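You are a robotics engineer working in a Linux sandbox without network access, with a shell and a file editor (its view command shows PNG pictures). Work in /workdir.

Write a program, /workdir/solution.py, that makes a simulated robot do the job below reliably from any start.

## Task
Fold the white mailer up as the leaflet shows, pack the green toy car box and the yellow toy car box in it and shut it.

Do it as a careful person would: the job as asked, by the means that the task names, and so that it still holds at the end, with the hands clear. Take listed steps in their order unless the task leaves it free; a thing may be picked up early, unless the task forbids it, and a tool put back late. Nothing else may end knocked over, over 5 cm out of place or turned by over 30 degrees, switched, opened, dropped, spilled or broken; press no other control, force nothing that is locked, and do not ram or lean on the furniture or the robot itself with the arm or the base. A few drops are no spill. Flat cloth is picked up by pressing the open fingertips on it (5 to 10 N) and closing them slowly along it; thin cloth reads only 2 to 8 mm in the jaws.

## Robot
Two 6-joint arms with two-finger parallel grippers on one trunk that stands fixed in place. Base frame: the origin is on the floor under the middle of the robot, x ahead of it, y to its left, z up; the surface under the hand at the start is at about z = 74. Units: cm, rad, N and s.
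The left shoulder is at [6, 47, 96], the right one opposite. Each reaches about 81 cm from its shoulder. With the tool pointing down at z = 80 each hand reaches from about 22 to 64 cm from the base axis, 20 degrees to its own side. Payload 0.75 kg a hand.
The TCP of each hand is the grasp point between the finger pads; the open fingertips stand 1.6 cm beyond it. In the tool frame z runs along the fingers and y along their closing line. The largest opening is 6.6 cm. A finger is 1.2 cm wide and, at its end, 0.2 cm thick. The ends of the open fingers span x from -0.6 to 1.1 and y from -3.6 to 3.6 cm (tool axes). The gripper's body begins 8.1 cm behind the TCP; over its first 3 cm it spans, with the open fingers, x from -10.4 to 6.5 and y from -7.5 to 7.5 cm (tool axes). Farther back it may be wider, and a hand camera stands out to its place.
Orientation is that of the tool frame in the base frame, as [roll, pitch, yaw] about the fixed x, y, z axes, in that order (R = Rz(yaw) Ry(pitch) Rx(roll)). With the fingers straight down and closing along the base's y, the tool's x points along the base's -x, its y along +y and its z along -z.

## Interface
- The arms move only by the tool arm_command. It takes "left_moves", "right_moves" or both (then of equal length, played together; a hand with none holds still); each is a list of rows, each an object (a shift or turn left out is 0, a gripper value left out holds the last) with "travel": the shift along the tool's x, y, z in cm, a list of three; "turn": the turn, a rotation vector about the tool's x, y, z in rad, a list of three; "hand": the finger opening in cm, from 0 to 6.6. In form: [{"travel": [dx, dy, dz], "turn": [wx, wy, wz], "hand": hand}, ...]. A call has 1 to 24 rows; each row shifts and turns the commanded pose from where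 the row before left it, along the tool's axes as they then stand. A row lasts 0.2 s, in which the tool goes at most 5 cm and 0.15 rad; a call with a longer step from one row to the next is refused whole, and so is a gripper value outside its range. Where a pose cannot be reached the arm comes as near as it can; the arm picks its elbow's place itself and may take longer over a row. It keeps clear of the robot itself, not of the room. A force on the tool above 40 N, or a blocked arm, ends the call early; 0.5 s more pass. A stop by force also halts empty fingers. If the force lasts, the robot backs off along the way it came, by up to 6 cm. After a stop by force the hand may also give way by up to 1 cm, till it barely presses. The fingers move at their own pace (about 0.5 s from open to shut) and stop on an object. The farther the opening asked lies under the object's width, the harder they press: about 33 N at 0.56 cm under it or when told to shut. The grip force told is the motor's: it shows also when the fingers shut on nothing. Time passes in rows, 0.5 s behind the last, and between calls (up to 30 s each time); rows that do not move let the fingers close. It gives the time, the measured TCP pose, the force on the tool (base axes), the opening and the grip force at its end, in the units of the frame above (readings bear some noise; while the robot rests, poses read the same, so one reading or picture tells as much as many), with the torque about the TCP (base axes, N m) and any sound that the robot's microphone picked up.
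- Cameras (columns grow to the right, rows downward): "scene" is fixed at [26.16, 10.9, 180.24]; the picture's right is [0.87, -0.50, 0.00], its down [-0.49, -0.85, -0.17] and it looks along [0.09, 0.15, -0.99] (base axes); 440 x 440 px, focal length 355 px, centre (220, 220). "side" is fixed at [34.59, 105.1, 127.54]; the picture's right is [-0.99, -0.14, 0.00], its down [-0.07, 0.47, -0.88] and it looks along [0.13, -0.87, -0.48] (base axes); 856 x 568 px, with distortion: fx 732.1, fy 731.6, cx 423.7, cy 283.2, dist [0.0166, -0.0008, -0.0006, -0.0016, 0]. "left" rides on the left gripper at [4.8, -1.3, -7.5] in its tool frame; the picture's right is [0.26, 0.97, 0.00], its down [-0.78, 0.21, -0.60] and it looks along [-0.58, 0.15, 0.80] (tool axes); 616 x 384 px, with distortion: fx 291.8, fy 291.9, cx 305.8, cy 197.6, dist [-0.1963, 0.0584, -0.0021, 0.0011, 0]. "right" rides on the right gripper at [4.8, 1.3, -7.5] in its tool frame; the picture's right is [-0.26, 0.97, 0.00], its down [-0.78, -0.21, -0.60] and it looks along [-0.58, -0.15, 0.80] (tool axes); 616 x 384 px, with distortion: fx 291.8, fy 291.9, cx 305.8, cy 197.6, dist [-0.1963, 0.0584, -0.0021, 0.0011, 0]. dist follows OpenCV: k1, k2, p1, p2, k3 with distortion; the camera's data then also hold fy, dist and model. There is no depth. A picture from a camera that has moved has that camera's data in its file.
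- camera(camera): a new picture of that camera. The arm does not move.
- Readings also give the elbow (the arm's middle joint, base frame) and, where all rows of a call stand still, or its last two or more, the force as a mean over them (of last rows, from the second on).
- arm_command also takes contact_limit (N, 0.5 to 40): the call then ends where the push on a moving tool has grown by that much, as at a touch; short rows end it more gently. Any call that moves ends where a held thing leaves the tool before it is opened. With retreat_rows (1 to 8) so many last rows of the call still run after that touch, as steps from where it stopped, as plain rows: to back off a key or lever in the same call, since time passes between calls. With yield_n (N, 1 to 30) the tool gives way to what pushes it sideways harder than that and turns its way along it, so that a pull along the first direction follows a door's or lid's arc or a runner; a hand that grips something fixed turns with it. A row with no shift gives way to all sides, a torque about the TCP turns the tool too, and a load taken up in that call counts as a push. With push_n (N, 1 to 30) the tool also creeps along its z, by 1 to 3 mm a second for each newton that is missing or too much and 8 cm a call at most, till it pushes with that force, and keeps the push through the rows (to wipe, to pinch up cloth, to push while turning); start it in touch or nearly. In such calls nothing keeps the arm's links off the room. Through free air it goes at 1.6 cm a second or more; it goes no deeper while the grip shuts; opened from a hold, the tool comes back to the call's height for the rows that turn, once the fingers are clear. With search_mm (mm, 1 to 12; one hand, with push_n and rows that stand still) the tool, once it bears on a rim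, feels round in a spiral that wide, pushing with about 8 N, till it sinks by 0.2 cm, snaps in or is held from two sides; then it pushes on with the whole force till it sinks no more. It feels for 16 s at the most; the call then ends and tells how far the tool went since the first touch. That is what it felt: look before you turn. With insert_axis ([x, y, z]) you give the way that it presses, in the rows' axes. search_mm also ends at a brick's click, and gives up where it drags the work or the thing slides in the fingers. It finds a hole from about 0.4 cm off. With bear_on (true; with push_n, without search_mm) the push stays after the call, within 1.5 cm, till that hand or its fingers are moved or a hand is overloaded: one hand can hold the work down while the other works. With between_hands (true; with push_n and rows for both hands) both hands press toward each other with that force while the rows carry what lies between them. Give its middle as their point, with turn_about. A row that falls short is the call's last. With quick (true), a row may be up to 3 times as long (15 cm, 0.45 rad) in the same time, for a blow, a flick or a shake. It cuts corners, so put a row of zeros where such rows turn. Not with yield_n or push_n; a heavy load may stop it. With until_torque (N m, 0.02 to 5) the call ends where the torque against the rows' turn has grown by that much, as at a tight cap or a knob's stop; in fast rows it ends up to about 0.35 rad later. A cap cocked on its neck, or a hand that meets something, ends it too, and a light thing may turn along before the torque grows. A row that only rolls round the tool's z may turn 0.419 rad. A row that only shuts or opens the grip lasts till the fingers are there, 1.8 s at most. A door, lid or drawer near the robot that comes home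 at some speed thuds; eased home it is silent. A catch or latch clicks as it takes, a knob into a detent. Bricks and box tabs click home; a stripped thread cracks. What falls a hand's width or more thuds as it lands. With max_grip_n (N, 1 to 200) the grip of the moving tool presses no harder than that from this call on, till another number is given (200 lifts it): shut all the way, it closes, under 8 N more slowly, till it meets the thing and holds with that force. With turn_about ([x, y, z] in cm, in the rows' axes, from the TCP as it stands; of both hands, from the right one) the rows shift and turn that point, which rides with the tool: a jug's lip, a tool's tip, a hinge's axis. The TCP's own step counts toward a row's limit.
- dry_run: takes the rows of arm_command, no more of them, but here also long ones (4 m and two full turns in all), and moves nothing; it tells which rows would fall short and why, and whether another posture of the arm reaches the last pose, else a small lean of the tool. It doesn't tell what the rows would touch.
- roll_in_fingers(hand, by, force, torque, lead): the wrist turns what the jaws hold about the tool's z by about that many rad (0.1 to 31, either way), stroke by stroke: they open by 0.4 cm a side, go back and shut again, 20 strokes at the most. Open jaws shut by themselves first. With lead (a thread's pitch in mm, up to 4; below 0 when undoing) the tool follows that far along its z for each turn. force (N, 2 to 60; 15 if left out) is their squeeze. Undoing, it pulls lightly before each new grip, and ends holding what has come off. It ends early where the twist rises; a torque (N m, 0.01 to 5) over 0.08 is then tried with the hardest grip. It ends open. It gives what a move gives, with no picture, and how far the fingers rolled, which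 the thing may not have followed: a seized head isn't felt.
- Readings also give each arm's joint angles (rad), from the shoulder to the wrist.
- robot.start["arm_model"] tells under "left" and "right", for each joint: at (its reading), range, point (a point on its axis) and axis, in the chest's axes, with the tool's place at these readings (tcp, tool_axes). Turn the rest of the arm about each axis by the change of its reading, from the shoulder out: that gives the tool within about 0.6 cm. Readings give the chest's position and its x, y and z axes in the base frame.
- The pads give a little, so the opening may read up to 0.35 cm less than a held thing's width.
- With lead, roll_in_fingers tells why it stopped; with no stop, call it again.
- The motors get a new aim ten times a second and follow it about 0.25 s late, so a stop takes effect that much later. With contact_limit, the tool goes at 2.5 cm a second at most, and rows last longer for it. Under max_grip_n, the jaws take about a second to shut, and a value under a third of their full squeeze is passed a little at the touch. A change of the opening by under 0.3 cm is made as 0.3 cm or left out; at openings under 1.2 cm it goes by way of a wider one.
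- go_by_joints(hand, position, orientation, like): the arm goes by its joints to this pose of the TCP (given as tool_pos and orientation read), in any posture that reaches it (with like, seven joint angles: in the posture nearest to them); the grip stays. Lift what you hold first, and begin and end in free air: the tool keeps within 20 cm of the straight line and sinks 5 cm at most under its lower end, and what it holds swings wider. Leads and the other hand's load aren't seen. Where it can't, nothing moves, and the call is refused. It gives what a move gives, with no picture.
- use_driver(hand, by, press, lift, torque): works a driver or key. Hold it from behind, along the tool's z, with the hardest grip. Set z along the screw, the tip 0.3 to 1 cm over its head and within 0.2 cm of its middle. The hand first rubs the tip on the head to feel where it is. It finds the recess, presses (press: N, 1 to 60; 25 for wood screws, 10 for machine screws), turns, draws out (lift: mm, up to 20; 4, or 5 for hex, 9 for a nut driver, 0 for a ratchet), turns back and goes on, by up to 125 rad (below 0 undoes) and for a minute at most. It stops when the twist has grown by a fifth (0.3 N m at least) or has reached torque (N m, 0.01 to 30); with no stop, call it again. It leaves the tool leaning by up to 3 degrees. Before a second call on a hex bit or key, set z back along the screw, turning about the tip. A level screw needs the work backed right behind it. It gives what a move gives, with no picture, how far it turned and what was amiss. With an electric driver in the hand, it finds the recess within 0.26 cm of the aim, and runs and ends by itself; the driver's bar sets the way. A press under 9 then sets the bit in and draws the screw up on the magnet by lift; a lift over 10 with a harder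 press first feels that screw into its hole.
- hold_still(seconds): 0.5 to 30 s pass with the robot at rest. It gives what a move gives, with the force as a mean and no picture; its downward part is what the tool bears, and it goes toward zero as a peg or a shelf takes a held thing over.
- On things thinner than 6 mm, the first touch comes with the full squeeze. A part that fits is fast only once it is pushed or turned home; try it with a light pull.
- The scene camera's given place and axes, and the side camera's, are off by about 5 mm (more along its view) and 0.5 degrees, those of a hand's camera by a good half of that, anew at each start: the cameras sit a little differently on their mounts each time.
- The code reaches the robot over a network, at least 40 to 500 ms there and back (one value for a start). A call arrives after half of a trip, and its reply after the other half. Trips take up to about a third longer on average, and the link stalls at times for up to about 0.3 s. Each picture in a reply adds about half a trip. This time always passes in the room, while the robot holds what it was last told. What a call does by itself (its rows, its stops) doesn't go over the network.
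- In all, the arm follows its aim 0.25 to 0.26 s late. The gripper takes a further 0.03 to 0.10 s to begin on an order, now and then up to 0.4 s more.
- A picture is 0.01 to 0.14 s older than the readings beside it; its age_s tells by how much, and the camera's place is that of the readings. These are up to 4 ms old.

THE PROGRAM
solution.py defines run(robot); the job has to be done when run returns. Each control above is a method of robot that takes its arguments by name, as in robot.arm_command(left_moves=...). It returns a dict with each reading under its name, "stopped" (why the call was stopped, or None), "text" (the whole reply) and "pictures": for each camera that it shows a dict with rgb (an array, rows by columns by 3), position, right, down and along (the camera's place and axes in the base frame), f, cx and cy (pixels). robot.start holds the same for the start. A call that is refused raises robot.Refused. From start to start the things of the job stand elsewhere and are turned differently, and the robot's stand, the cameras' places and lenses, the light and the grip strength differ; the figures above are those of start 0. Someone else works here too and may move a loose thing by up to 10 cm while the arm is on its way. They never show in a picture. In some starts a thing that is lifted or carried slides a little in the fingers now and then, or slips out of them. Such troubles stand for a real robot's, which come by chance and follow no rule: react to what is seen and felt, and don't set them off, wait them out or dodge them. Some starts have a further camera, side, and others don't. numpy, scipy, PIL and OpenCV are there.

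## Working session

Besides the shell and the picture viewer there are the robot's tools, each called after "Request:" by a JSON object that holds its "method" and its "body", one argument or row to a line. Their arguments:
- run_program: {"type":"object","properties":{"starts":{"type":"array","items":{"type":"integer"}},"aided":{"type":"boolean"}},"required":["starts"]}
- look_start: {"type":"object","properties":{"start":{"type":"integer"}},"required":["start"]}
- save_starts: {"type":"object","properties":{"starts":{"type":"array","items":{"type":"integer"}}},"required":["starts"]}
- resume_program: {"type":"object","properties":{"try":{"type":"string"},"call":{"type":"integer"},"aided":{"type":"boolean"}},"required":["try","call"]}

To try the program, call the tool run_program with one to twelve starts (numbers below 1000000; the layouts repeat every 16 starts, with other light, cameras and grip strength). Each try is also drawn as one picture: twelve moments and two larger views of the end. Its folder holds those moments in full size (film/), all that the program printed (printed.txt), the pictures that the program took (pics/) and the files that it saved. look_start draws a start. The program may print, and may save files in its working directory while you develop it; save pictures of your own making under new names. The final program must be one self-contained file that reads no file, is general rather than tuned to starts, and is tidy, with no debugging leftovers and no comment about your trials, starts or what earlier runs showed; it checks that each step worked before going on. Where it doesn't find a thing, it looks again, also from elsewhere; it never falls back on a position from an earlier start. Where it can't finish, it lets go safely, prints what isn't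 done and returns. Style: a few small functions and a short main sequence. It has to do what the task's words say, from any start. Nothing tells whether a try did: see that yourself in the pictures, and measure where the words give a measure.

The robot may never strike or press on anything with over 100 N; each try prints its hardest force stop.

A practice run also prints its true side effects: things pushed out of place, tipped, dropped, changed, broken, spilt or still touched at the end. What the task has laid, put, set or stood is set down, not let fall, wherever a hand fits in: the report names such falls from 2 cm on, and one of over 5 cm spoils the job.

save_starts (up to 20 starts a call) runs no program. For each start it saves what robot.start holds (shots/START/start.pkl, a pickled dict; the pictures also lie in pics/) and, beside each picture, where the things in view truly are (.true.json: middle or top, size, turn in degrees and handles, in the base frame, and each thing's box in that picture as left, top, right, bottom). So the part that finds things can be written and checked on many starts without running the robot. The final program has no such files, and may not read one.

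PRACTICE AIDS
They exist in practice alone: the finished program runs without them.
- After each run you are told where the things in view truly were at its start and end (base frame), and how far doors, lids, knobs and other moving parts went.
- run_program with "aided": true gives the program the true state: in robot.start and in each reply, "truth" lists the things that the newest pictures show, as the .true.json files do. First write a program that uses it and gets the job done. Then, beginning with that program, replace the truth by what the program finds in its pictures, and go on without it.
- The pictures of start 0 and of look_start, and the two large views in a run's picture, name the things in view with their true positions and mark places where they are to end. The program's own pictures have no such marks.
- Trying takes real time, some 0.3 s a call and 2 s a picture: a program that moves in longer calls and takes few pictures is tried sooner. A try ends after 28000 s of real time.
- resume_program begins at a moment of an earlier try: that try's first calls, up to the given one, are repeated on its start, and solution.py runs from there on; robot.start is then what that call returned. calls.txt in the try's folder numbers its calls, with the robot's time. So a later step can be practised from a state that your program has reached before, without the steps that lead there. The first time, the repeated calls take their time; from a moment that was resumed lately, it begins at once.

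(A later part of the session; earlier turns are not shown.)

Request:
{"method": "run_program", "body": {
  "starts": [3,13,5,10,18,20,22,31],
  "aided": true
}}

```text
start 3: the program ran to its end; ended at 1404 s after 707 calls; force stops 0; side effects: none; picture: runs/064_start3/film.png
truly, at the start (base frame, cm): white mailer middle [33.5, 20.8, 74.1], turned -52.0 degrees; green toy car box middle [32.5, 44.2, 74.9], turned -14.0 degrees; white mailer inside top [33.8, 21.0, 74.3], turned -52.0 degrees; yellow toy car box middle [51.0, -6.8, 74.9], turned -24.0 degrees; white mailer right front ear middle [33.5, 7.1, 74.1], turned to -0.0 degrees (shut 90.0, open 0.0); white mailer front wall middle [26.8, 15.6, 74.1], turned to 0.0 degrees (shut 90.0, open 0.0); white mailer right outer wall middle [40.7, 11.3, 74.1], turned to -0.0 degrees (shut 90.0, open 0.0); white mailer right wall top middle [42.8, 8.7, 74.1], turned to 0.0 degrees (shut 90.0, open 0.0); white mailer right inner wall middle [44.8, 6.0, 74.1], turned to 0.0 degrees (shut 90.0, open 0.0); white mailer left front ear middle [20.3, 24.3, 74.1], turned to -0.0 degrees (shut 90.0, open 0.0); white mailer right back ear middle [46.7, 17.2, 74.1], turned to 0.0 degrees (shut 90.0, open 0.0); white mailer left lid wing middle [40.7, 38.9, 74.1], turned to 0.0 degrees (shut 90.0, open 0.0); white mailer left back ear middle [33.4, 34.5, 74.1], turned to 0.0 degrees (shut 90.0, open 0.0); white mailer back wall middle [40.2, 25.9, 74.1], turned to -0.0 degrees (shut 90.0, open 0.0); white mailer left inner wall middle [22.1, 35.5, 74.1], turned to 0.0 degrees (shut 90.0, open 0.0); white mailer left outer wall middle [26.2, 30.2, 74.1], turned to -0.0 degrees (shut 90.0, open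 0.0)
truly, at the end (base frame, cm): white mailer middle [36.9, 2.2, 74.1], turned -88.0 degrees; green toy car box middle [37.0, 5.2, 75.2], turned -178.0 degrees; white mailer inside top [37.3, 2.2, 74.3], turned -88.0 degrees; yellow toy car box middle [37.9, 0.1, 75.2], turned 2.0 degrees; white mailer right wall top middle [37.2, -6.3, 80.3], turned to 87.9 degrees (shut 90.0, open 0.0); white mailer right outer wall middle [37.2, -6.6, 77.2], turned to 89.5 degrees (shut 90.0, open 0.0); white mailer right inner wall middle [37.2, -5.9, 77.3], turned to 91.5 degrees (shut 90.0, open 0.0); white mailer right lid wing middle [37.3, -5.5, 77.8], turned to 89.0 degrees (shut 90.0, open 0.0); white mailer right front ear middle [34.2, -6.4, 77.1], turned to 89.5 degrees (shut 90.0, open 0.0); white mailer right back ear middle [40.2, -6.2, 77.0], turned to 89.5 degrees (shut 90.0, open 0.0); white mailer left wall top middle [36.6, 10.7, 80.2], turned to 92.8 degrees (shut 90.0, open 0.0); white mailer left outer wall middle [36.6, 11.1, 77.2], turned to 89.6 degrees (shut 90.0, open 0.0); white mailer left back ear middle [39.6, 10.8, 77.0], turned to 89.5 degrees (shut 90.0, open 0.0); white mailer left inner wall middle [36.6, 10.3, 77.2], turned to 86.5 degrees (shut 90.0, open 0.0); white mailer left lid wing middle [36.8, 9.9, 77.8], turned to 89.5 degrees (shut 90.0, open 0.0); white mailer left front ear middle [33.6, 10.6, 77.1], turned to 89.5 degrees (shut 90.0, open 0.0)
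truly, parts that move: white mailer right front ear turns from 90 (shut) to 0 (open) degrees: -0 at the start, -77.2 to 172 on the way, 89.5 at the end; white mailer front wall turns from 90 (shut) to 0 (open) degrees: 0 at the start, 0 to 161.1 on the way, 89.3 at the end; white mailer right outer wall turns from 90 (shut) to 0 (open) degrees: -0 at the start, -0.1 to 90.5 on the way, 89.5 at the end; white mailer right wall top turns from 90 (shut) to 0 (open) degrees: 0 at the start, 0 to 94.2 on the way, 87.9 at the end; white mailer right inner wall turns from 90 (shut) to 0 (open) degrees: 0 at the start, -0.1 to 109.8 on the way, 91.5 at the end; white mailer left front ear turns from 90 (shut) to 0 (open) degrees: -0 at the start, -77.2 to 172 on the way, 89.5 at the end; white mailer right back ear turns from 90 (shut) to 0 (open) degrees: 0 at the start, -46.7 to 172 on the way, 89.5 at the end; white mailer left lid wing turns from 90 (shut) to 0 (open) degrees: 0 at the start, 0 to 164.2 on the way, 89.5 at the end

start 13: the program ran to its end; ended at 1921 s after 996 calls; force stops 0; side effects: none; picture: runs/064_start13/film.png
truly, at the start (base frame, cm): white mailer middle [31.7, 17.0, 74.1], turned -64.0 degrees; green toy car box middle [53.3, 45.3, 74.9], turned 10.0 degrees; white mailer inside top [32.0, 17.2, 74.3], turned -64.0 degrees; yellow toy car box middle [48.5, -9.2, 74.9], turned -28.0 degrees; white mailer right front ear middle [28.9, 3.6, 74.1], turned to -0.0 degrees (shut 90.0, open 0.0); white mailer right outer wall middle [36.8, 6.3, 74.1], turned to -0.0 degrees (shut 90.0, open 0.0); white mailer right wall top middle [38.3, 3.2, 74.1], turned to 0.0 degrees (shut 90.0, open 0.0); white mailer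 right inner wall middle [39.7, 0.2, 74.1], turned to 0.0 degrees (shut 90.0, open 0.0); white mailer front wall middle [24.1, 13.4, 74.1], turned to 0.0 degrees (shut 90.0, open 0.0); white mailer right back ear middle [43.9, 10.8, 74.1], turned to 0.0 degrees (shut 90.0, open 0.0); white mailer back wall middle [39.3, 20.7, 74.1], turned to -0.0 degrees (shut 90.0, open 0.0); white mailer left front ear middle [19.5, 23.2, 74.1], turned to -0.0 degrees (shut 90.0, open 0.0); white mailer left lid wing middle [42.5, 33.2, 74.1], turned to 0.0 degrees (shut 90.0, open 0.0); white mailer left back ear middle [34.5, 30.4, 74.1], turned to 0.0 degrees (shut 90.0, open 0.0); white mailer left inner wall middle [23.6, 33.8, 74.1], turned to 0.0 degrees (shut 90.0, open 0.0); white mailer left outer wall middle [26.5, 27.7, 74.1], turned to -0.0 degrees (shut 90.0, open 0.0)
truly, at the end (base frame, cm): white mailer middle [38.5, 2.0, 74.1], turned -89.0 degrees; green toy car box middle [38.6, 5.0, 75.2], turned -1.0 degrees; white mailer inside top [38.9, 2.0, 74.3], turned -89.0 degrees; yellow toy car box middle [38.5, 0.1, 75.2], turned 1.0 degrees; white mailer right lid wing middle [41.7, -5.8, 85.6], turned to 88.3 degrees (shut 90.0, open 0.0); white mailer right wall top middle [38.6, -6.6, 80.2], turned to 92.6 degrees (shut 90.0, open 0.0); white mailer left lid wing middle [41.6, 9.9, 85.5], turned to 85.7 degrees (shut 90.0, open 0.0); white mailer tuck flap middle [44.0, 2.0, 93.4], turned to -0.3 degrees (shut 90.0, open 0.0); white mailer right outer wall middle [38.6, -6.9, 77.2], turned to 89.6 degrees (shut 90.0, open 0.0); white mailer right front ear middle [35.5, -6.6, 77.1], turned to 89.5 degrees (shut 90.0, open 0.0); white mailer right inner wall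 middle [38.6, -6.2, 77.2], turned to 86.7 degrees (shut 90.0, open 0.0); white mailer right back ear middle [41.6, -6.5, 77.1], turned to 89.5 degrees (shut 90.0, open 0.0); white mailer left wall top middle [38.4, 10.5, 80.2], turned to 93.0 degrees (shut 90.0, open 0.0); white mailer lid middle [43.9, 2.0, 85.5], turned to -0.7 degrees (shut 90.0, open 0.0); white mailer left outer wall middle [38.4, 10.8, 77.2], turned to 89.6 degrees (shut 90.0, open 0.0); basket hoop middle [33.5, -38.5, 74.8], turned -90.0 degrees
truly, parts that move: white mailer right front ear turns from 90 (shut) to 0 (open) degrees: -0 at the start, -70.1 to 172 on the way, 89.5 at the end; white mailer right outer wall turns from 90 (shut) to 0 (open) degrees: -0 at the start, -0 to 90.5 on the way, 89.6 at the end; white mailer right wall top turns from 90 (shut) to 0 (open) degrees: 0 at the start, 0 to 94 on the way, 92.6 at the end; white mailer right inner wall turns from 90 (shut) to 0 (open) degrees: 0 at the start, -0.1 to 109.6 on the way, 86.7 at the end; white mailer front wall turns from 90 (shut) to 0 (open) degrees: 0 at the start, 0 to 158.1 on the way, 89.7 at the end; white mailer right back ear turns from 90 (shut) to 0 (open) degrees: 0 at the start, -46.4 to 172 on the way, 89.5 at the end; white mailer back wall turns from 90 (shut) to 0 (open) degrees: -0 at the start, -0 to 90.4 on the way, 90.2 at the end; white mailer left front ear turns from 90 (shut) to 0 (open) degrees: -0 at the start, -70.1 to 172 on the way, 89.5 at the end
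FAILED shut no success in 4 attempts

start 5: the program ran to its end; ended at 1492 s after 688 calls; force stops 1, the hardest at 42 N; side effects: none; picture: runs/064_start5/film.png
truly, at the start (base frame, cm): white mailer middle [39.1, 21.1, 74.1], turned -56.0 degrees; green toy car box middle [35.3, 50.5, 74.9], turned -26.0 degrees; white mailer inside top [39.4, 21.3, 74.3], turned -56.0 degrees; yellow toy car box middle [39.3, -11.0, 74.9], turned -13.0 degrees; white mailer right front ear middle [38.3, 7.4, 74.1], turned to -0.0 degrees (shut 90.0, open 0.0); white mailer front wall middle [32.2, 16.4, 74.1], turned to 0.0 degrees (shut 90.0, open 0.0); white mailer left inner wall middle [28.7, 36.5, 74.1], turned to 0.0 degrees (shut 90.0, open 0.0); white mailer left wall top middle [30.5, 33.8, 74.1], turned to 0.0 degrees (shut 90.0, open 0.0); white mailer left back ear middle [39.9, 34.8, 74.1], turned to 0.0 degrees (shut 90.0, open 0.0); white mailer left outer wall middle [32.4, 31.0, 74.1], turned to -0.0 degrees (shut 90.0, open 0.0); white mailer right outer wall middle [45.8, 11.3, 74.1], turned to -0.0 degrees (shut 90.0, open 0.0); white mailer left lid wing middle [47.4, 38.8, 74.1], turned to 0.0 degrees (shut 90.0, open 0.0); white mailer right wall top middle [47.7, 8.5, 74.1], turned to 0.0 degrees (shut 90.0, open 0.0); white mailer left front ear middle [26.1, 25.4, 74.1], turned to -0.0 degrees (shut 90.0, open 0.0); white mailer right inner wall middle [49.6, 5.7, 74.1], turned to 0.0 degrees (shut 90.0, open 0.0); white mailer back wall middle [46.1, 25.9, 74.1], turned to -0.0 degrees (shut 90.0, open 0.0)
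truly, at the end (base frame, cm): white mailer middle [37.5, 2.3, 74.1], turned -90.0 degrees; green toy car box middle [38.0, 5.2, 75.2], turned -179.0 degrees; white mailer inside top [37.9, 2.3, 74.3], turned -90.0 degrees; yellow toy car box middle [37.6, -0.3, 75.2], turned 0.0 degrees; white mailer right wall top middle [37.5, -6.2, 80.3], turned to 89.8 degrees (shut 90.0, open 0.0); white mailer right outer wall middle [37.5, -6.5, 77.2], turned to 89.5 degrees (shut 90.0, open 0.0); white mailer right lid wing middle [37.6, -5.4, 77.8], turned to 89.0 degrees (shut 90.0, open 0.0); white mailer right inner wall middle [37.5, -5.8, 77.3], turned to 89.5 degrees (shut 90.0, open 0.0); white mailer right back ear middle [40.5, -6.2, 77.0], turned to 89.5 degrees (shut 90.0, open 0.0); white mailer right front ear middle [34.4, -6.2, 77.1], turned to 89.5 degrees (shut 90.0, open 0.0); white mailer left wall top middle [37.5, 10.9, 80.2], turned to 93.2 degrees (shut 90.0, open 0.0); white mailer left outer wall middle [37.5, 11.2, 77.2], turned to 89.6 degrees (shut 90.0, open 0.0); white mailer left back ear middle [40.5, 10.8, 77.0], turned to 89.5 degrees (shut 90.0, open 0.0); white mailer left inner wall middle [37.5, 10.5, 77.2], turned to 86.1 degrees (shut 90.0, open 0.0); white mailer left lid wing middle [37.6, 10.1, 77.8], turned to 89.0 degrees (shut 90.0, open 0.0); white mailer left front ear middle [34.4, 10.8, 77.1], turned to 89.5 degrees (shut 90.0, open 0.0)
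truly, parts that move: white mailer right front ear turns from 90 (shut) to 0 (open) degrees: -0 at the start, -70.5 to 172 on the way, 89.5 at the end; white mailer front wall turns from 90 (shut) to 0 (open) degrees: 0 at the start, 0 to 158.8 on the way, 89.3 at the end; white mailer left inner wall turns from 90 (shut) to 0 (open) degrees: 0 at the start, 0 to 99.4 on the way, 86.1 at the end; white mailer left wall top turns from 90 (shut) to 0 (open) degrees: 0 at the start, 0 to 98.3 on the way, 93.2 at the end; white mailer left back ear turns from 90 (shut) to 0 (open) degrees: 0 at the start, -18 to 172 on the way, 89.5 at the end; white mailer left outer wall turns from 90 (shut) to 0 (open) degrees: -0 at the start, -0.1 to 90.5 on the way, 89.6 at the end; white mailer right outer wall turns from 90 (shut) to 0 (open) degrees: -0 at the start, -0 to 90.6 on the way, 89.5 at the end; white mailer left lid wing turns from 90 (shut) to 0 (open) degrees: 0 at the start, 0 to 160.1 on the way, 89 at the end

start 10: the program ran to its end; ended at 1574 s after 668 calls; force stops 0; side effects: none; picture: runs/064_start10/film.png
truly, at the start (base frame, cm): white mailer middle [37.6, 20.2, 74.1], turned -113.0 degrees; green toy car box middle [31.6, 41.8, 74.9], turned -13.0 degrees; white mailer inside top [37.9, 20.1, 74.3], turned -113.0 degrees; yellow toy car box middle [40.3, -11.3, 74.9], turned 17.0 degrees; white mailer right inner wall middle [30.2, 3.1, 74.1], turned to 0.0 degrees (shut 90.0, open 0.0); white mailer right wall top middle [31.5, 6.2, 74.1], turned to 0.0 degrees (shut 90.0, open 0.0); white mailer right outer wall middle [32.9, 9.3, 74.1], turned to -0.0 degrees (shut 90.0, open 0.0); white mailer right front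 ear middle [25.6, 13.5, 74.1], turned to -0.0 degrees (shut 90.0, open 0.0); white mailer right back ear middle [40.9, 6.9, 74.1], turned to 0.0 degrees (shut 90.0, open 0.0); white mailer left inner wall middle [44.9, 37.3, 74.1], turned to 0.0 degrees (shut 90.0, open 0.0); white mailer left wall top middle [43.6, 34.2, 74.1], turned to 0.0 degrees (shut 90.0, open 0.0); white mailer left outer wall middle [42.3, 31.1, 74.1], turned to -0.0 degrees (shut 90.0, open 0.0); white mailer right lid wing middle [49.0, 4.4, 74.1], turned to 0.0 degrees (shut 90.0, open 0.0); white mailer left front ear middle [34.2, 33.5, 74.1], turned to -0.0 degrees (shut 90.0, open 0.0); white mailer front wall middle [29.8, 23.5, 74.1], turned to 0.0 degrees (shut 90.0, open 0.0); white mailer back wall middle [45.3, 16.9, 74.1], turned to -0.0 degrees (shut 90.0, open 0.0)
truly, at the end (base frame, cm): white mailer middle [37.9, 2.6, 74.1], turned -89.0 degrees; green toy car box middle [38.4, 5.3, 75.2], turned -179.0 degrees; white mailer inside top [38.3, 2.6, 74.3], turned -89.0 degrees; yellow toy car box middle [38.5, -0.1, 75.2], turned 0.0 degrees; white mailer right wall top middle [38.0, -5.9, 80.2], turned to 92.9 degrees (shut 90.0, open 0.0); white mailer right outer wall middle [38.0, -6.2, 77.2], turned to 89.6 degrees (shut 90.0, open 0.0); white mailer right inner wall middle [38.0, -5.5, 77.2], turned to 86.5 degrees (shut 90.0, open 0.0); white mailer right lid wing middle [38.1, -5.1, 77.8], turned to 90.1 degrees (shut 90.0, open 0.0); white mailer right front ear middle [35.0, -5.9, 77.1], turned to 89.5 degrees (shut 90.0, open 0.0); white mailer right back ear middle [41.0, -5.8, 77.0], turned to 89.5 degrees (shut 90.0, open 0.0); white mailer left wall top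 middle [37.8, 11.1, 80.2], turned to 93.4 degrees (shut 90.0, open 0.0); white mailer left outer wall middle [37.7, 11.5, 77.2], turned to 89.6 degrees (shut 90.0, open 0.0); white mailer left front ear middle [34.7, 11.1, 77.1], turned to 89.5 degrees (shut 90.0, open 0.0); white mailer left back ear middle [40.7, 11.2, 77.0], turned to 89.5 degrees (shut 90.0, open 0.0); white mailer left inner wall middle [37.8, 10.8, 77.2], turned to 86.0 degrees (shut 90.0, open 0.0); white mailer left lid wing middle [37.9, 10.4, 77.8], turned to 89.0 degrees (shut 90.0, open 0.0)
truly, parts that move: white mailer right inner wall turns from 90 (shut) to 0 (open) degrees: 0 at the start, -0.1 to 109.3 on the way, 86.5 at the end; white mailer right wall top turns from 90 (shut) to 0 (open) degrees: 0 at the start, 0 to 97.8 on the way, 92.9 at the end; white mailer right outer wall turns from 90 (shut) to 0 (open) degrees: -0 at the start, -0 to 90.5 on the way, 89.6 at the end; white mailer right front ear turns from 90 (shut) to 0 (open) degrees: -0 at the start, -72.3 to 172 on the way, 89.5 at the end; white mailer right back ear turns from 90 (shut) to 0 (open) degrees: 0 at the start, -46.1 to 172 on the way, 89.5 at the end; white mailer left inner wall turns from 90 (shut) to 0 (open) degrees: 0 at the start, 0 to 109.6 on the way, 86 at the end; white mailer left wall top turns from 90 (shut) to 0 (open) degrees: 0 at the start, 0 to 98.7 on the way, 93.4 at the end; white mailer left outer wall turns from 90 (shut) to 0 (open) degrees: -0 at the start, -0.1 to 90.5 on the way, 89.6 at the end

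start 18: the program ran to its end; ended at 1463 s after 691 calls; force stops 0; side effects: none; picture: runs/064_start18/film.png
truly, at the start (base frame, cm): white mailer middle [37.0, 20.6, 74.1], turned -117.0 degrees; green toy car box middle [27.5, 44.4, 74.9], turned 25.0 degrees; white mailer inside top [37.3, 20.4, 74.3], turned -117.0 degrees; yellow toy car box middle [40.1, -10.9, 74.9], turned -8.0 degrees; white mailer right inner wall middle [28.7, 4.0, 74.1], turned to 0.0 degrees (shut 90.0, open 0.0); white mailer right wall top middle [30.2, 6.9, 74.1], turned to 0.0 degrees (shut 90.0, open 0.0); white mailer right outer wall middle [31.7, 10.0, 74.1], turned to -0.0 degrees (shut 90.0, open 0.0); white mailer right back ear middle [39.6, 7.2, 74.1], turned to 0.0 degrees (shut 90.0, open 0.0); white mailer right front ear middle [24.7, 14.6, 74.1], turned to -0.0 degrees (shut 90.0, open 0.0); white mailer right lid wing middle [47.6, 4.2, 74.1], turned to 0.0 degrees (shut 90.0, open 0.0); white mailer back wall middle [44.6, 16.8, 74.1], turned to -0.0 degrees (shut 90.0, open 0.0); white mailer front wall middle [29.4, 24.4, 74.1], turned to 0.0 degrees (shut 90.0, open 0.0); white mailer left front ear middle [34.4, 34.1, 74.1], turned to -0.0 degrees (shut 90.0, open 0.0); white mailer left wall top middle [43.8, 34.3, 74.1], turned to 0.0 degrees (shut 90.0, open 0.0); white mailer left inner wall middle [45.3, 37.3, 74.1], turned to 0.0 degrees (shut 90.0, open 0.0); white mailer left outer wall middle [42.3, 31.3, 74.1], turned to -0.0 degrees (shut 90.0, open 0.0)
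truly, at the end (base frame, cm): white mailer middle [36.9, 1.3, 74.1], turned -90.0 degrees; green toy car box middle [37.2, 4.3, 75.2], turned -180.0 degrees; white mailer inside top [37.3, 1.3, 74.3], turned -90.0 degrees; yellow toy car box middle [37.5, -1.6, 75.2], turned -1.0 degrees; white mailer right wall top middle [36.9, -7.3, 80.2], turned to 92.9 degrees (shut 90.0, open 0.0); white mailer right outer wall middle [36.9, -7.6, 77.2], turned to 89.6 degrees (shut 90.0, open 0.0); white mailer right lid wing middle [37.0, -6.5, 77.8], turned to 89.0 degrees (shut 90.0, open 0.0); white mailer right inner wall middle [36.9, -6.9, 77.2], turned to 86.4 degrees (shut 90.0, open 0.0); white mailer right back ear middle [39.9, -7.2, 77.0], turned to 89.5 degrees (shut 90.0, open 0.0); white mailer right front ear middle [33.9, -7.3, 77.1], turned to 89.5 degrees (shut 90.0, open 0.0); white mailer left wall top middle [36.9, 9.8, 80.2], turned to 92.9 degrees (shut 90.0, open 0.0); white mailer left outer wall middle [36.9, 10.1, 77.2], turned to 89.6 degrees (shut 90.0, open 0.0); white mailer left back ear middle [39.8, 9.8, 77.0], turned to 89.5 degrees (shut 90.0, open 0.0); white mailer left inner wall middle [36.9, 9.4, 77.2], turned to 86.4 degrees (shut 90.0, open 0.0); white mailer left lid wing middle [37.0, 9.0, 77.8], turned to 89.0 degrees (shut 90.0, open 0.0); white mailer left front ear middle [33.8, 9.8, 77.1], turned to 89.5 degrees (shut 90.0, open 0.0)
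truly, parts that move: white mailer right inner wall turns from 90 (shut) to 0 (open) degrees: 0 at the start, 0 to 110.1 on the way, 86.4 at the end; white mailer right wall top turns from 90 (shut) to 0 (open) degrees: 0 at the start, 0 to 97.7 on the way, 92.9 at the end; white mailer right outer wall turns from 90 (shut) to 0 (open) degrees: -0 at the start, -0 to 90.6 on the way, 89.6 at the end; white mailer right back ear turns from 90 (shut) to 0 (open) degrees: 0 at the start, -48.1 to 172 on the way, 89.5 at the end; white mailer right front ear turns from 90 (shut) to 0 (open) degrees: -0 at the start, -71.1 to 172 on the way, 89.5 at the end; white mailer right lid wing turns from 90 (shut) to 0 (open) degrees: 0 at the start, 0 to 164.8 on the way, 89 at the end; white mailer back wall turns from 90 (shut) to 0 (open) degrees: -0 at the start, -0 to 139.8 on the way, 91.2 at the end; white mailer front wall turns from 90 (shut) to 0 (open) degrees: 0 at the start, 0 to 159.2 on the way, 89.2 at the end

start 20: the program ran to its end; ended at 1442 s after 648 calls; force stops 1, the hardest at 43 N; side effects: none; picture: runs/064_start20/film.png
truly, at the start (base frame, cm): white mailer middle [35.4, 21.0, 74.1], turned -115.0 degrees; green toy car box middle [31.1, 41.2, 74.9], turned 5.0 degrees; white mailer inside top [35.8, 20.8, 74.3], turned -115.0 degrees; yellow toy car box middle [46.2, -3.8, 74.9], turned 6.0 degrees; white mailer right inner wall middle [27.4, 4.2, 74.1], turned to 0.0 degrees (shut 90.0, open 0.0); white mailer right wall top middle [28.9, 7.2, 74.1], turned to 0.0 degrees (shut 90.0, open 0.0); white mailer right outer wall middle [30.3, 10.2, 74.1], turned to -0.0 degrees (shut 90.0, open 0.0); white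 mailer right back ear middle [38.3, 7.6, 74.1], turned to 0.0 degrees (shut 90.0, open 0.0); white mailer right front ear middle [23.3, 14.7, 74.1], turned to -0.0 degrees (shut 90.0, open 0.0); white mailer right lid wing middle [46.3, 4.8, 74.1], turned to 0.0 degrees (shut 90.0, open 0.0); white mailer back wall middle [43.1, 17.3, 74.1], turned to -0.0 degrees (shut 90.0, open 0.0); white mailer front wall middle [27.8, 24.6, 74.1], turned to 0.0 degrees (shut 90.0, open 0.0); white mailer lid middle [50.6, 13.8, 74.1], turned to -0.0 degrees (shut 90.0, open 0.0); white mailer left inner wall middle [43.4, 37.8, 74.1], turned to 0.0 degrees (shut 90.0, open 0.0); white mailer left wall top middle [42.0, 34.8, 74.1], turned to 0.0 degrees (shut 90.0, open 0.0); white mailer left outer wall middle [40.6, 31.7, 74.1], turned to -0.0 degrees (shut 90.0, open 0.0)
truly, at the end (base frame, cm): white mailer middle [38.4, 2.0, 74.1], turned -88.0 degrees; green toy car box middle [38.4, 4.8, 75.2], turned -178.0 degrees; white mailer inside top [38.8, 2.0, 74.3], turned -88.0 degrees; yellow toy car box middle [39.0, -0.7, 75.2], turned 3.0 degrees; white mailer right wall top middle [38.8, -6.5, 80.3], turned to 89.7 degrees (shut 90.0, open 0.0); white mailer right outer wall middle [38.8, -6.8, 77.2], turned to 89.5 degrees (shut 90.0, open 0.0); white mailer right front ear middle [35.7, -6.6, 77.1], turned to 89.5 degrees (shut 90.0, open 0.0); white mailer right lid wing middle [38.8, -5.7, 77.8], turned to 89.0 degrees (shut 90.0, open 0.0); white mailer right inner wall middle [38.7, -6.1, 77.3], turned to 89.6 degrees (shut 90.0, open 0.0); white mailer right back ear middle [41.7, -6.4, 77.0], turned to 89.5 degrees (shut 90.0, open 0.0); white mailer left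 wall top middle [38.1, 10.5, 80.2], turned to 93.1 degrees (shut 90.0, open 0.0); white mailer left outer wall middle [38.1, 10.9, 77.2], turned to 89.6 degrees (shut 90.0, open 0.0); white mailer left back ear middle [41.0, 10.7, 77.0], turned to 89.5 degrees (shut 90.0, open 0.0); white mailer left inner wall middle [38.1, 10.2, 77.2], turned to 86.2 degrees (shut 90.0, open 0.0); white mailer left front ear middle [35.0, 10.4, 77.1], turned to 89.5 degrees (shut 90.0, open 0.0); white mailer left lid wing middle [38.2, 9.8, 77.8], turned to 89.0 degrees (shut 90.0, open 0.0)
truly, parts that move: white mailer right inner wall turns from 90 (shut) to 0 (open) degrees: 0 at the start, -0.1 to 109.2 on the way, 89.6 at the end; white mailer right wall top turns from 90 (shut) to 0 (open) degrees: 0 at the start, 0 to 97.9 on the way, 89.7 at the end; white mailer right outer wall turns from 90 (shut) to 0 (open) degrees: -0 at the start, -0 to 90.7 on the way, 89.5 at the end; white mailer right back ear turns from 90 (shut) to 0 (open) degrees: 0 at the start, -47.2 to 172 on the way, 89.5 at the end; white mailer right front ear turns from 90 (shut) to 0 (open) degrees: -0 at the start, -71.5 to 172 on the way, 89.5 at the end; white mailer right lid wing turns from 90 (shut) to 0 (open) degrees: 0 at the start, 0 to 162.3 on the way, 89 at the end; white mailer back wall turns from 90 (shut) to 0 (open) degrees: -0 at the start, -0 to 135 on the way, 91 at the end; white mailer front wall turns from 90 (shut) to 0 (open) degrees: 0 at the start, 0 to 158.4 on the way, 89.3 at the end

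start 22: the program ran to its end; ended at 1515 s after 714 calls; force stops 0; side effects: none; picture: runs/064_start22/film.png
truly, at the start (base frame, cm): white mailer middle [34.3, 20.4, 74.1], turned -60.0 degrees; green toy car box middle [36.7, 48.3, 74.9], turned -34.0 degrees; white mailer inside top [34.7, 20.6, 74.3], turned -60.0 degrees; yellow toy car box middle [32.1, -6.8, 74.9], turned -37.0 degrees; white mailer right front ear middle [32.4, 6.9, 74.1], turned to -0.0 degrees (shut 90.0, open 0.0); white mailer front wall middle [27.0, 16.3, 74.1], turned to 0.0 degrees (shut 90.0, open 0.0); white mailer right outer wall middle [40.2, 10.1, 74.1], turned to -0.0 degrees (shut 90.0, open 0.0); white mailer right wall top middle [41.8, 7.1, 74.1], turned to 0.0 degrees (shut 90.0, open 0.0); white mailer right inner wall middle [43.5, 4.2, 74.1], turned to 0.0 degrees (shut 90.0, open 0.0); white mailer right back ear middle [46.9, 15.1, 74.1], turned to 0.0 degrees (shut 90.0, open 0.0); white mailer left front ear middle [21.7, 25.8, 74.1], turned to -0.0 degrees (shut 90.0, open 0.0); white mailer left back ear middle [36.2, 34.0, 74.1], turned to 0.0 degrees (shut 90.0, open 0.0); white mailer left wall top middle [26.8, 33.7, 74.1], turned to 0.0 degrees (shut 90.0, open 0.0); white mailer back wall middle [41.7, 24.6, 74.1], turned to -0.0 degrees (shut 90.0, open 0.0); white mailer left outer wall middle [28.4, 30.8, 74.1], turned to -0.0 degrees (shut 90.0, open 0.0); white mailer left inner wall middle [25.1, 36.6, 74.1], turned to 0.0 degrees (shut 90.0, open 0.0)
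truly, at the end (base frame, cm): white mailer middle [36.7, 1.9, 74.1], turned -91.0 degrees; green toy car box middle [36.9, 4.8, 75.2], turned 179.0 degrees; white mailer inside top [37.1, 1.9, 74.3], turned -91.0 degrees; yellow toy car box middle [36.9, -0.6, 75.2], turned 0.0 degrees; white mailer right wall top middle [36.6, -6.7, 80.2], turned to 92.9 degrees (shut 90.0, open 0.0); white mailer right outer wall middle [36.6, -7.0, 77.2], turned to 89.6 degrees (shut 90.0, open 0.0); white mailer right back ear middle [39.6, -6.7, 77.0], turned to 89.5 degrees (shut 90.0, open 0.0); white mailer right lid wing middle [36.7, -5.9, 77.8], turned to 89.0 degrees (shut 90.0, open 0.0); white mailer right inner wall middle [36.6, -6.3, 77.2], turned to 86.5 degrees (shut 90.0, open 0.0); white mailer right front ear middle [33.5, -6.6, 77.1], turned to 89.5 degrees (shut 90.0, open 0.0); white mailer left wall top middle [36.9, 10.4, 80.2], turned to 92.9 degrees (shut 90.0, open 0.0); white mailer left outer wall middle [36.9, 10.7, 77.2], turned to 89.6 degrees (shut 90.0, open 0.0); white mailer left back ear middle [39.8, 10.3, 77.0], turned to 89.5 degrees (shut 90.0, open 0.0); white mailer left inner wall middle [36.9, 10.0, 77.2], turned to 86.5 degrees (shut 90.0, open 0.0); white mailer left lid wing middle [36.9, 9.6, 77.8], turned to 89.0 degrees (shut 90.0, open 0.0); white mailer left front ear middle [33.8, 10.4, 77.1], turned to 89.5 degrees (shut 90.0, open 0.0)
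truly, parts that move: white mailer right front ear turns from 90 (shut) to 0 (open) degrees: -0 at the start, -75.5 to 172 on the way, 89.5 at the end; white mailer front wall turns from 90 (shut) to 0 (open) degrees: 0 at the start, 0 to 160.4 on the way, 89.3 at the end; white mailer right outer wall turns from 90 (shut) to 0 (open) degrees: -0 at the start, -0 to 90.5 on the way, 89.6 at the end; white mailer right wall top turns from 90 (shut) to 0 (open) degrees: 0 at the start, 0 to 97.8 on the way, 92.9 at the end; white mailer right inner wall turns from 90 (shut) to 0 (open) degrees: 0 at the start, -0.1 to 109.6 on the way, 86.5 at the end; white mailer right back ear turns from 90 (shut) to 0 (open) degrees: 0 at the start, -45.3 to 172 on the way, 89.5 at the end; white mailer left front ear turns from 90 (shut) to 0 (open) degrees: -0 at the start, -75.5 to 172 on the way, 89.5 at the end; white mailer left back ear turns from 90 (shut) to 0 (open) degrees: 0 at the start, -20.8 to 156 on the way, 89.5 at the end

start 31: the program ran to its end; ended at 154 s after 91 calls; force stops 0; side effects: none; picture: runs/064_start31/film.png
truly, at the start (base frame, cm): white mailer middle [33.2, 21.7, 74.1], turned -116.0 degrees; green toy car box middle [27.2, 47.6, 74.9], turned 12.0 degrees; white mailer inside top [33.5, 21.5, 74.3], turned -116.0 degrees; yellow toy car box middle [37.9, -6.8, 74.9], turned -40.0 degrees; white mailer right inner wall middle [25.1, 4.9, 74.1], turned to 0.0 degrees (shut 90.0, open 0.0); white mailer right wall top middle [26.6, 7.9, 74.1], turned to 0.0 degrees (shut 90.0, open 0.0); white mailer right outer wall middle [28.0, 10.9, 74.1], turned to -0.0 degrees (shut 90.0, open 0.0); white mailer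 right back ear middle [36.0, 8.3, 74.1], turned to 0.0 degrees (shut 90.0, open 0.0); white mailer right front ear middle [21.0, 15.5, 74.1], turned to -0.0 degrees (shut 90.0, open 0.0); white mailer left inner wall middle [41.2, 38.5, 74.1], turned to 0.0 degrees (shut 90.0, open 0.0); white mailer right lid wing middle [44.0, 5.5, 74.1], turned to 0.0 degrees (shut 90.0, open 0.0); white mailer left front ear middle [30.4, 35.1, 74.1], turned to -0.0 degrees (shut 90.0, open 0.0); white mailer left wall top middle [39.8, 35.5, 74.1], turned to 0.0 degrees (shut 90.0, open 0.0); white mailer left outer wall middle [38.3, 32.4, 74.1], turned to -0.0 degrees (shut 90.0, open 0.0); white mailer back wall middle [40.8, 18.0, 74.1], turned to -0.0 degrees (shut 90.0, open 0.0); white mailer front wall middle [25.6, 25.3, 74.1], turned to 0.0 degrees (shut 90.0, open 0.0)
truly, at the end (base frame, cm): white mailer middle [33.2, 21.7, 74.1], turned -116.0 degrees; green toy car box middle [27.2, 47.6, 74.9], turned 12.0 degrees; white mailer inside top [33.5, 21.5, 74.3], turned -116.0 degrees; yellow toy car box middle [37.9, -6.8, 74.9], turned -40.0 degrees; white mailer left wall top middle [39.8, 35.5, 74.1], turned to 0.0 degrees (shut 90.0, open 0.0); white mailer left inner wall middle [41.2, 38.5, 74.1], turned to 0.0 degrees (shut 90.0, open 0.0); white mailer left outer wall middle [38.3, 32.4, 74.1], turned to -0.0 degrees (shut 90.0, open 0.0); white mailer left back ear middle [45.4, 27.9, 74.1], turned to 0.0 degrees (shut 90.0, open 0.0); white mailer left front ear middle [30.4, 35.1, 74.1], turned to -0.0 degrees (shut 90.0, open 0.0); press plunger middle [48.5, -40.7, 78.7], turned -90.0 degrees; basket hoop middle [33.5, -38.5, 74.8], turned -90.0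 degrees; white mailer left lid wing middle [52.6, 23.4, 74.1], turned to 0.0 degrees (shut 90.0, open 0.0); white mailer back wall middle [40.8, 18.0, 74.1], turned to -0.0 degrees (shut 90.0, open 0.0); oak stave middle [42.1, -51.9, 79.8], turned 0.0 degrees; oak stave middle [37.9, -51.9, 79.8], turned 0.0 degrees; oak stave middle [46.3, -51.9, 79.8], turned 0.0 degrees
truly, parts that move: white mailer right inner wall turns from 90 (shut) to 0 (open) degrees: 0 at the start, 0 to 0 on the way, 0 at the end; white mailer right wall top turns from 90 (shut) to 0 (open) degrees: 0 at the start, 0 to 0 on the way, 0 at the end; white mailer right outer wall turns from 90 (shut) to 0 (open) degrees: -0 at the start, -0 to -0 on the way, -0 at the end; white mailer right back ear turns from 90 (shut) to 0 (open) degrees: 0 at the start, 0 to 0 on the way, 0 at the end; white mailer right front ear turns from 90 (shut) to 0 (open) degrees: -0 at the start, -0 to -0 on the way, -0 at the end; white mailer left inner wall turns from 90 (shut) to 0 (open) degrees: 0 at the start, 0 to 0 on the way, 0 at the end; white mailer right lid wing turns from 90 (shut) to 0 (open) degrees: 0 at the start, 0 to 0 on the way, 0 at the end; white mailer left front ear turns from 90 (shut) to 0 (open) degrees: -0 at the start, -0 to -0 on the way, -0 at the end
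FAILED parkg the green toy car box was not found
```

```bash
cd /workdir; python dev/summ.py 064 | head -200; wc -l src/*.py
```

```text
064_start10 <survey1 21> <parkg 24> <parky 44> <fetch 77> <survey2 115> flick fw14/0 [37.7 5.5 -90] lfe-36 fw87 rfe-36 <front 149> flick rbe18/0 [38.4 5.2 -90] lbe-10+10 bw81 rbe-8+8 <back 208> [38.5 5.1 -89] fw80 bw61 rbe97 rfe93 <rears 242> [38.6 5.2 -90] lfe92 lbe96 <lears 278> flick riw5/5 raise[25,11,9,77,64] [38.6 5.1 -89] riw9 rwt11 row25 <rraise 306> roll[90,52,21,92,65] s k2 close[90,80,100,87,87] press[90,93,86,88,88] [37.8 5.1 -91] fw88 bw89 riw86 rwt93 <rside 364> flick liw4/7 raise[0,10,6,88,89] [37.8 5.1 -91] liw6+5 lwt10 low27 <lraise 392> roll[90,62,16,91,89] s s s s k2 close[90,81,100,89,89] press[90,93,86,89,89] [37.8 5.5 -90] liw86 lwt93 <lside 454> [37.8 5.5 -90] <green 491> [37.8 5.5 -90] [37.8 5.5 -90] <yellow 565> [38 5.4 -90] lwg88 <lwing 595> [38.1 2.7 -90] rwg90 <rwing 625> [37.9 2.6 -89] l91 t-0+110 <shut 668>
064_start13 <survey1 21> <parkg 26> <parky 52> <fetch 91> <survey2 129> flick fw15/0 [37 3.6 -85] rfe-34 fw82 lfe-34+29 <front 165> [37.5 4.2 -87] flick rbe20/0 [38.3 3.9 -87] lbe-8+8 bw79 rbe-4 <back 241> [38.3 3.8 -86] bw61 rbe94 rfe91 fw79 <rears 275> [38.4 4 -87] lbe92 fw70 lfe91 <lears 312> flick riw5/5 raise[25,10,9,69,61] [38.4 4 -87] riw9 rwt10 row25 <rraise 343> roll[90,52,22,92,63] s s k2 close[90,80,100,87,86] press[90,93,86,88,88] [37.7 4.4 -90] bw89 riw86 rwt93 fw88 <rside 406> flick liw6/6 raise[0,8,7,88,89] [37.8 4.7 -90] low28 lwt8 liw7 <lraise 437> roll[90,58,18,91,89] s k2 close[90,80,100,90,89] press[90,93,86,89,89] [37.8 4.5 -90] lwt93 liw86 <lside 498> [37.8 4.5 -90] <green 539> [37.9 4.8 -90] <yellow 579> [38.3 4.6 -90] lwg86 <lwing 609> [38.3 2.1 -90] rwg88 <rwing 639> [38.3 2.2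 -90] [38.5 2.1 -90] [38.3 2.2 -90] [38.3 2 -90] 
  the mailer could not be brought back within reach B720 BACKOFF
  [38.3 2 -90] [38.4 2.1 -90] [38.2 2.1 -90] [38.6 2 -90] [38.3 2 -90] 
  the mailer could not be brought back within reach B808 BACKOFF
  [38.3 2 -90] [38.5 2 -90] [38.4 1.9 -90] [38.3 2 -90] [38.3 1.9 -90] 
  the mailer could not be brought back within reach B896 BACKOFF
  [38.3 1.9 -90] [38.4 2 -90] [38.6 2 -90] [38.3 2 -90] [38.5 2 -89] 
  the mailer could not be brought back within reach B984 BACKOFF
  [38.5 2 -89] 
  FAILED shut no success in 4 attempts B992 BACKOFF
 
064_start18 <survey1 21> <parkg 24> <parky 44> <fetch 93> <survey2 131> flick fw11/0 [37.4 4.5 -88] [0.5 0.7 -0.1] lfe-34+28 fw84 rfe-34 <front 164> flick rbe20/0 [38 4.3 -90] [0.4 0.6 0.4] lbe-6+6 bw79 rbe-8+8 <back 222> [38.1 4.2 -90] [0.4 0.6 0.5] fw79 bw59 rbe94 rfe95 <rears 258> [38.2 4.3 -90] [0.4 0.7 0.3] lfe92 lbe92 fw70 bw65 <lears 294> flick riw6/5 raise[26,8,8,70,65] [38.2 4.2 -90] [0.4 0.7 0.4] riw8+5 rwt8 row26 <rraise 322> roll[90,48,22,92,65] s s k2 close[90,81,100,87,87] press[90,93,86,88,88] [37.9 4.6 -90] [0.4 0.6 0.5] fw88 bw89 riw86 rwt93 <rside 382> flick liw6/6 raise[1,8,8,88,89] [37.9 4.7 -90] [0.5 0.6 0.4] lwt8 liw8 low28 <lraise 417> roll[90,49,20,91,89] s k2 close[90,80,100,89,88] press[90,93,86,89,89] [38.3 3.8 -91] [0.5 0.7 0.1] lwt93 liw86 <lside 476> [37.6 4.4 -90] [0.5 0.6 -0] [37.6 4.3 -90] [0.5 0.7 -0.1] <green 528> s s B539 carry:97
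  [37.6 4.3 -90] [0.5 0.7 -0.1] [37.7 4.4 -90] [0.4 0.7 -0] <yellow 588> [37.8 4.1 -90] [0.4 0.7 -0.1] lwg88 <lwing 618> [37.7 1.4 -90] [0.5 0.6 -0.2] rwg89 <rwing 648> [36.9 1.3 -90] [0.5 0.6 0.5] l91-5 t-1+99 <shut 691>
064_start20 <survey1 21> <parkg 24> <parky 47> 
  !67 drag_blank:175 stopped in row 4 (right hand): force 43 N (the rea
  <fetch 91> <survey2 129> flick fw16/0 [37.5 5 -87] lfe-36 fw85 rfe-36 <front 163> flick rbe17/0 [37.8 4.6 -89] lbe-6+6 bw79 rbe-7+7 <back 224> [38.1 4.4 -88] bw60 fw80 rbe95 rfe94 <rears 259> [38.2 4.6 -88] lbe94 lfe91 bw66 fw75 <lears 296> flick riw12/5 raise[26,8,14,75,67] [38.3 4.6 -88] riw14-7 rwt8 row26 <rraise 324> roll[91,43,32,92,66] s k2 close[90,80,100,84,88] press[90,90,89,88,88] [37.8 5.3 -90] bw89 fw88 riw89 rwt90 <rside 383> flick liw6/6 raise[0,9,7,88,89] [38 5.5 -90] lwt9 liw7 low28 <lraise 414> roll[90,64,18,91,89] k2 close[90,80,100,86,87] press[90,93,86,92,89] [38.3 5.3 -89] lwt93 liw86 <lside 472> [38.4 5.3 -89] <green 507> [38.4 5.4 -89] <yellow 545> [38.3 5 -89] lwg88 <lwing 575> [38.4 2.2 -90] rwg89 <rwing 605> [38.4 2 -88] l91 t0+105 <shut 648>
064_start22 <survey1 21> <parkg 36> <parky 57> <fetch 104> <survey2 142> flick fw8/0 
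  the wall's edge slipped off the finger B161 fold_front_wall:95
  [37.2 5.6 -86] [0 0.6 0.7] fw8 [37.5 4.4 -90] [0.1 0.6 0.5] flick fw24/0 [38 4 -88.] [0.1 0.6 0.4] rfe-38 fw85 lfe-38 <front 220> flick rbe20/0 [38.4 3.7 -88] [0.1 0.6 1] lbe-8+8 bw80 rbe-6+6 <back 280> [38.4 3.7 -88] [0.2 0.5 0.9] bw60 rbe93 rfe94 fw80 <rears 314> [39 3.6 -91] [0.1 0.7 0.5] lwg4 lbe83 bw71 fw74 lfe93 <lears 351> flick riw4/4 raise[24,12,8,74,72] [39.2 3.4 -91] [0.1 0.6 0.5] riw8+5 rwt12 row24 <rraise 379> roll[90,53,18,92,71] s s s k2 close[90,80,100,87,87] press[90,93,86,88,88] [38.1 5 -91] [-0.1 0.6 0.5] bw89 riw86 rwt93 fw88 <rside 438> flick liw5/6 raise[0,9,7,88,90] [38.3 5.2 -91] [-0.2 0.7 0.5] low28 lwt9 liw7 <lraise 466> roll[90,57,17,91,89] s s k2 close[90,80,100,88,88] press[90,93,86,89,89] [37.8 4.5 -91] [-0.1 0.7 1.1] lwt93 liw86 <lside 531> [37.8 4.5 -91] [-0.1 0.8 1] <green 578> [37.8 4.5 -91] [0 0.9 1.3] <yellow 608> [37.9 4 -91] [-0.2 0.8 0.6] lwg87+5 <lwing 639> [38 1.7 -91] [-0.2 0.7 0.6] rwg88 <rwing 669> [36.7 1.9 -91] [0.3 0.7 0.4] l91 t-0+74 <shut 714>
064_start3 <survey1 21> <parkg 24> <parky 50> <fetch 95> <survey2 133> flick fw8/0 [37.7 4.6 -85] rfe-37 fw83 lfe-37+34 <front 166> [37.7 4.6 -86] flick rbe18/0 [37.9 4.4 -86] lbe-6+6 bw77 rbe-4 <back 241> [38.1 4.3 -86] bw62 rbe93 rfe93 <rears 276> [38.7 4.2 -90] lwg3 lbe81 bw68 fw71 lfe91 <lears 314> flick riw4/5 raise[26,10,8,71,68] [38.7 4.2 -90] riw8+5 rwt10 row26 <rraise 342> roll[90,61,20,92,67] s s k2 close[90,81,100,86,87] press[90,88,91,88,88] [37.7 5.2 -90] bw90 riw91 rwt88 fw88 <rside 408> flick liw5/6 raise[0,9,7,88,89] [37.7 5.3 -90] low27-5 lwt9 liw7+6 <lraise 436> roll[90,58,18,91,89] s k2 close[90,80,101,88,89] press[90,93,86,89,89] [37.4 5.2 -90] lwt93 liw86 <lside 495> [37.4 5.2 -90] <green 529> [37.5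 5.3 -89] <yellow 569> [38.2 5.3 -90] lwg85-5 [38.2 5 -90] lwg90 <lwing 632> [38.2 2.4 -89] rwg88 <rwing 662> [36.9 2.2 -88] l91 t-0+99 <shut 707>
064_start31 <survey1 21> 
  the green toy car box was not found B53 spot_car:56
  FAILED parkg the green toy car box was not found B87 spot_car:56
 
064_start5 <survey1 21> <parkg 30> <parky 58> <fetch 103> <survey2 141> flick fw11/0 [37.8 5 -87] lfe-34+30 fw84 rfe-34 <front 174> flick rbe18/0 [38.2 4.5 -88] lbe-6+6 bw79 rbe-7+7 <back 232> [38.3 4.5 -88] bw59 fw79 rfe94 rbe94 <rears 266> [38.3 4.6 -88] lbe94 bw66 lfe94+5 fw74 <lears 302> 
  !315 flick:69 stopped in row 2 (left hand): force 42 N (the read
  flick riw1/1 raise[0,7,2,74,66] [38.3 4.8 -87] rwt7-7 flick riw3/9 raise[28,11,4,74,66] [38.3 4.7 -87] riw4+5 rwt11 row28 <rraise 358> roll[90,51,14,92,66] s k2 close[90,81,100,87,88] press[90,90,90,88,88] [38 5.4 -90] bw89 fw88 riw90 rwt90 <rside 418> flick liw5/6 raise[0,8,7,88,89] [38.1 5.6 -90] low27 lwt8 liw7 <lraise 449> roll[90,59,18,91,89] s s close[90,81,99,90,90] press[90,93,86,89,90] [38.2 5.2 -90] lwt93 liw86 <lside 506> [38.3 5.2 -90] <green 546> [38.3 5.2 -90] <yellow 584> [38.4 5.1 -90] lwg87 <lwing 614> [38.4 2.5 -90] rwg88 <rwing 644> [37.5 2.3 -90] l91 t-1+76 <shut 688>
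  396 src/a_core.py
   44 src/b_model.py
  274 src/c_sight.py
  176 src/d_mailer.py
  327 src/e_fold.py
  159 src/f_pack.py
   92 src/g_lid.py
  247 src/h_main.py
 1715 total
```

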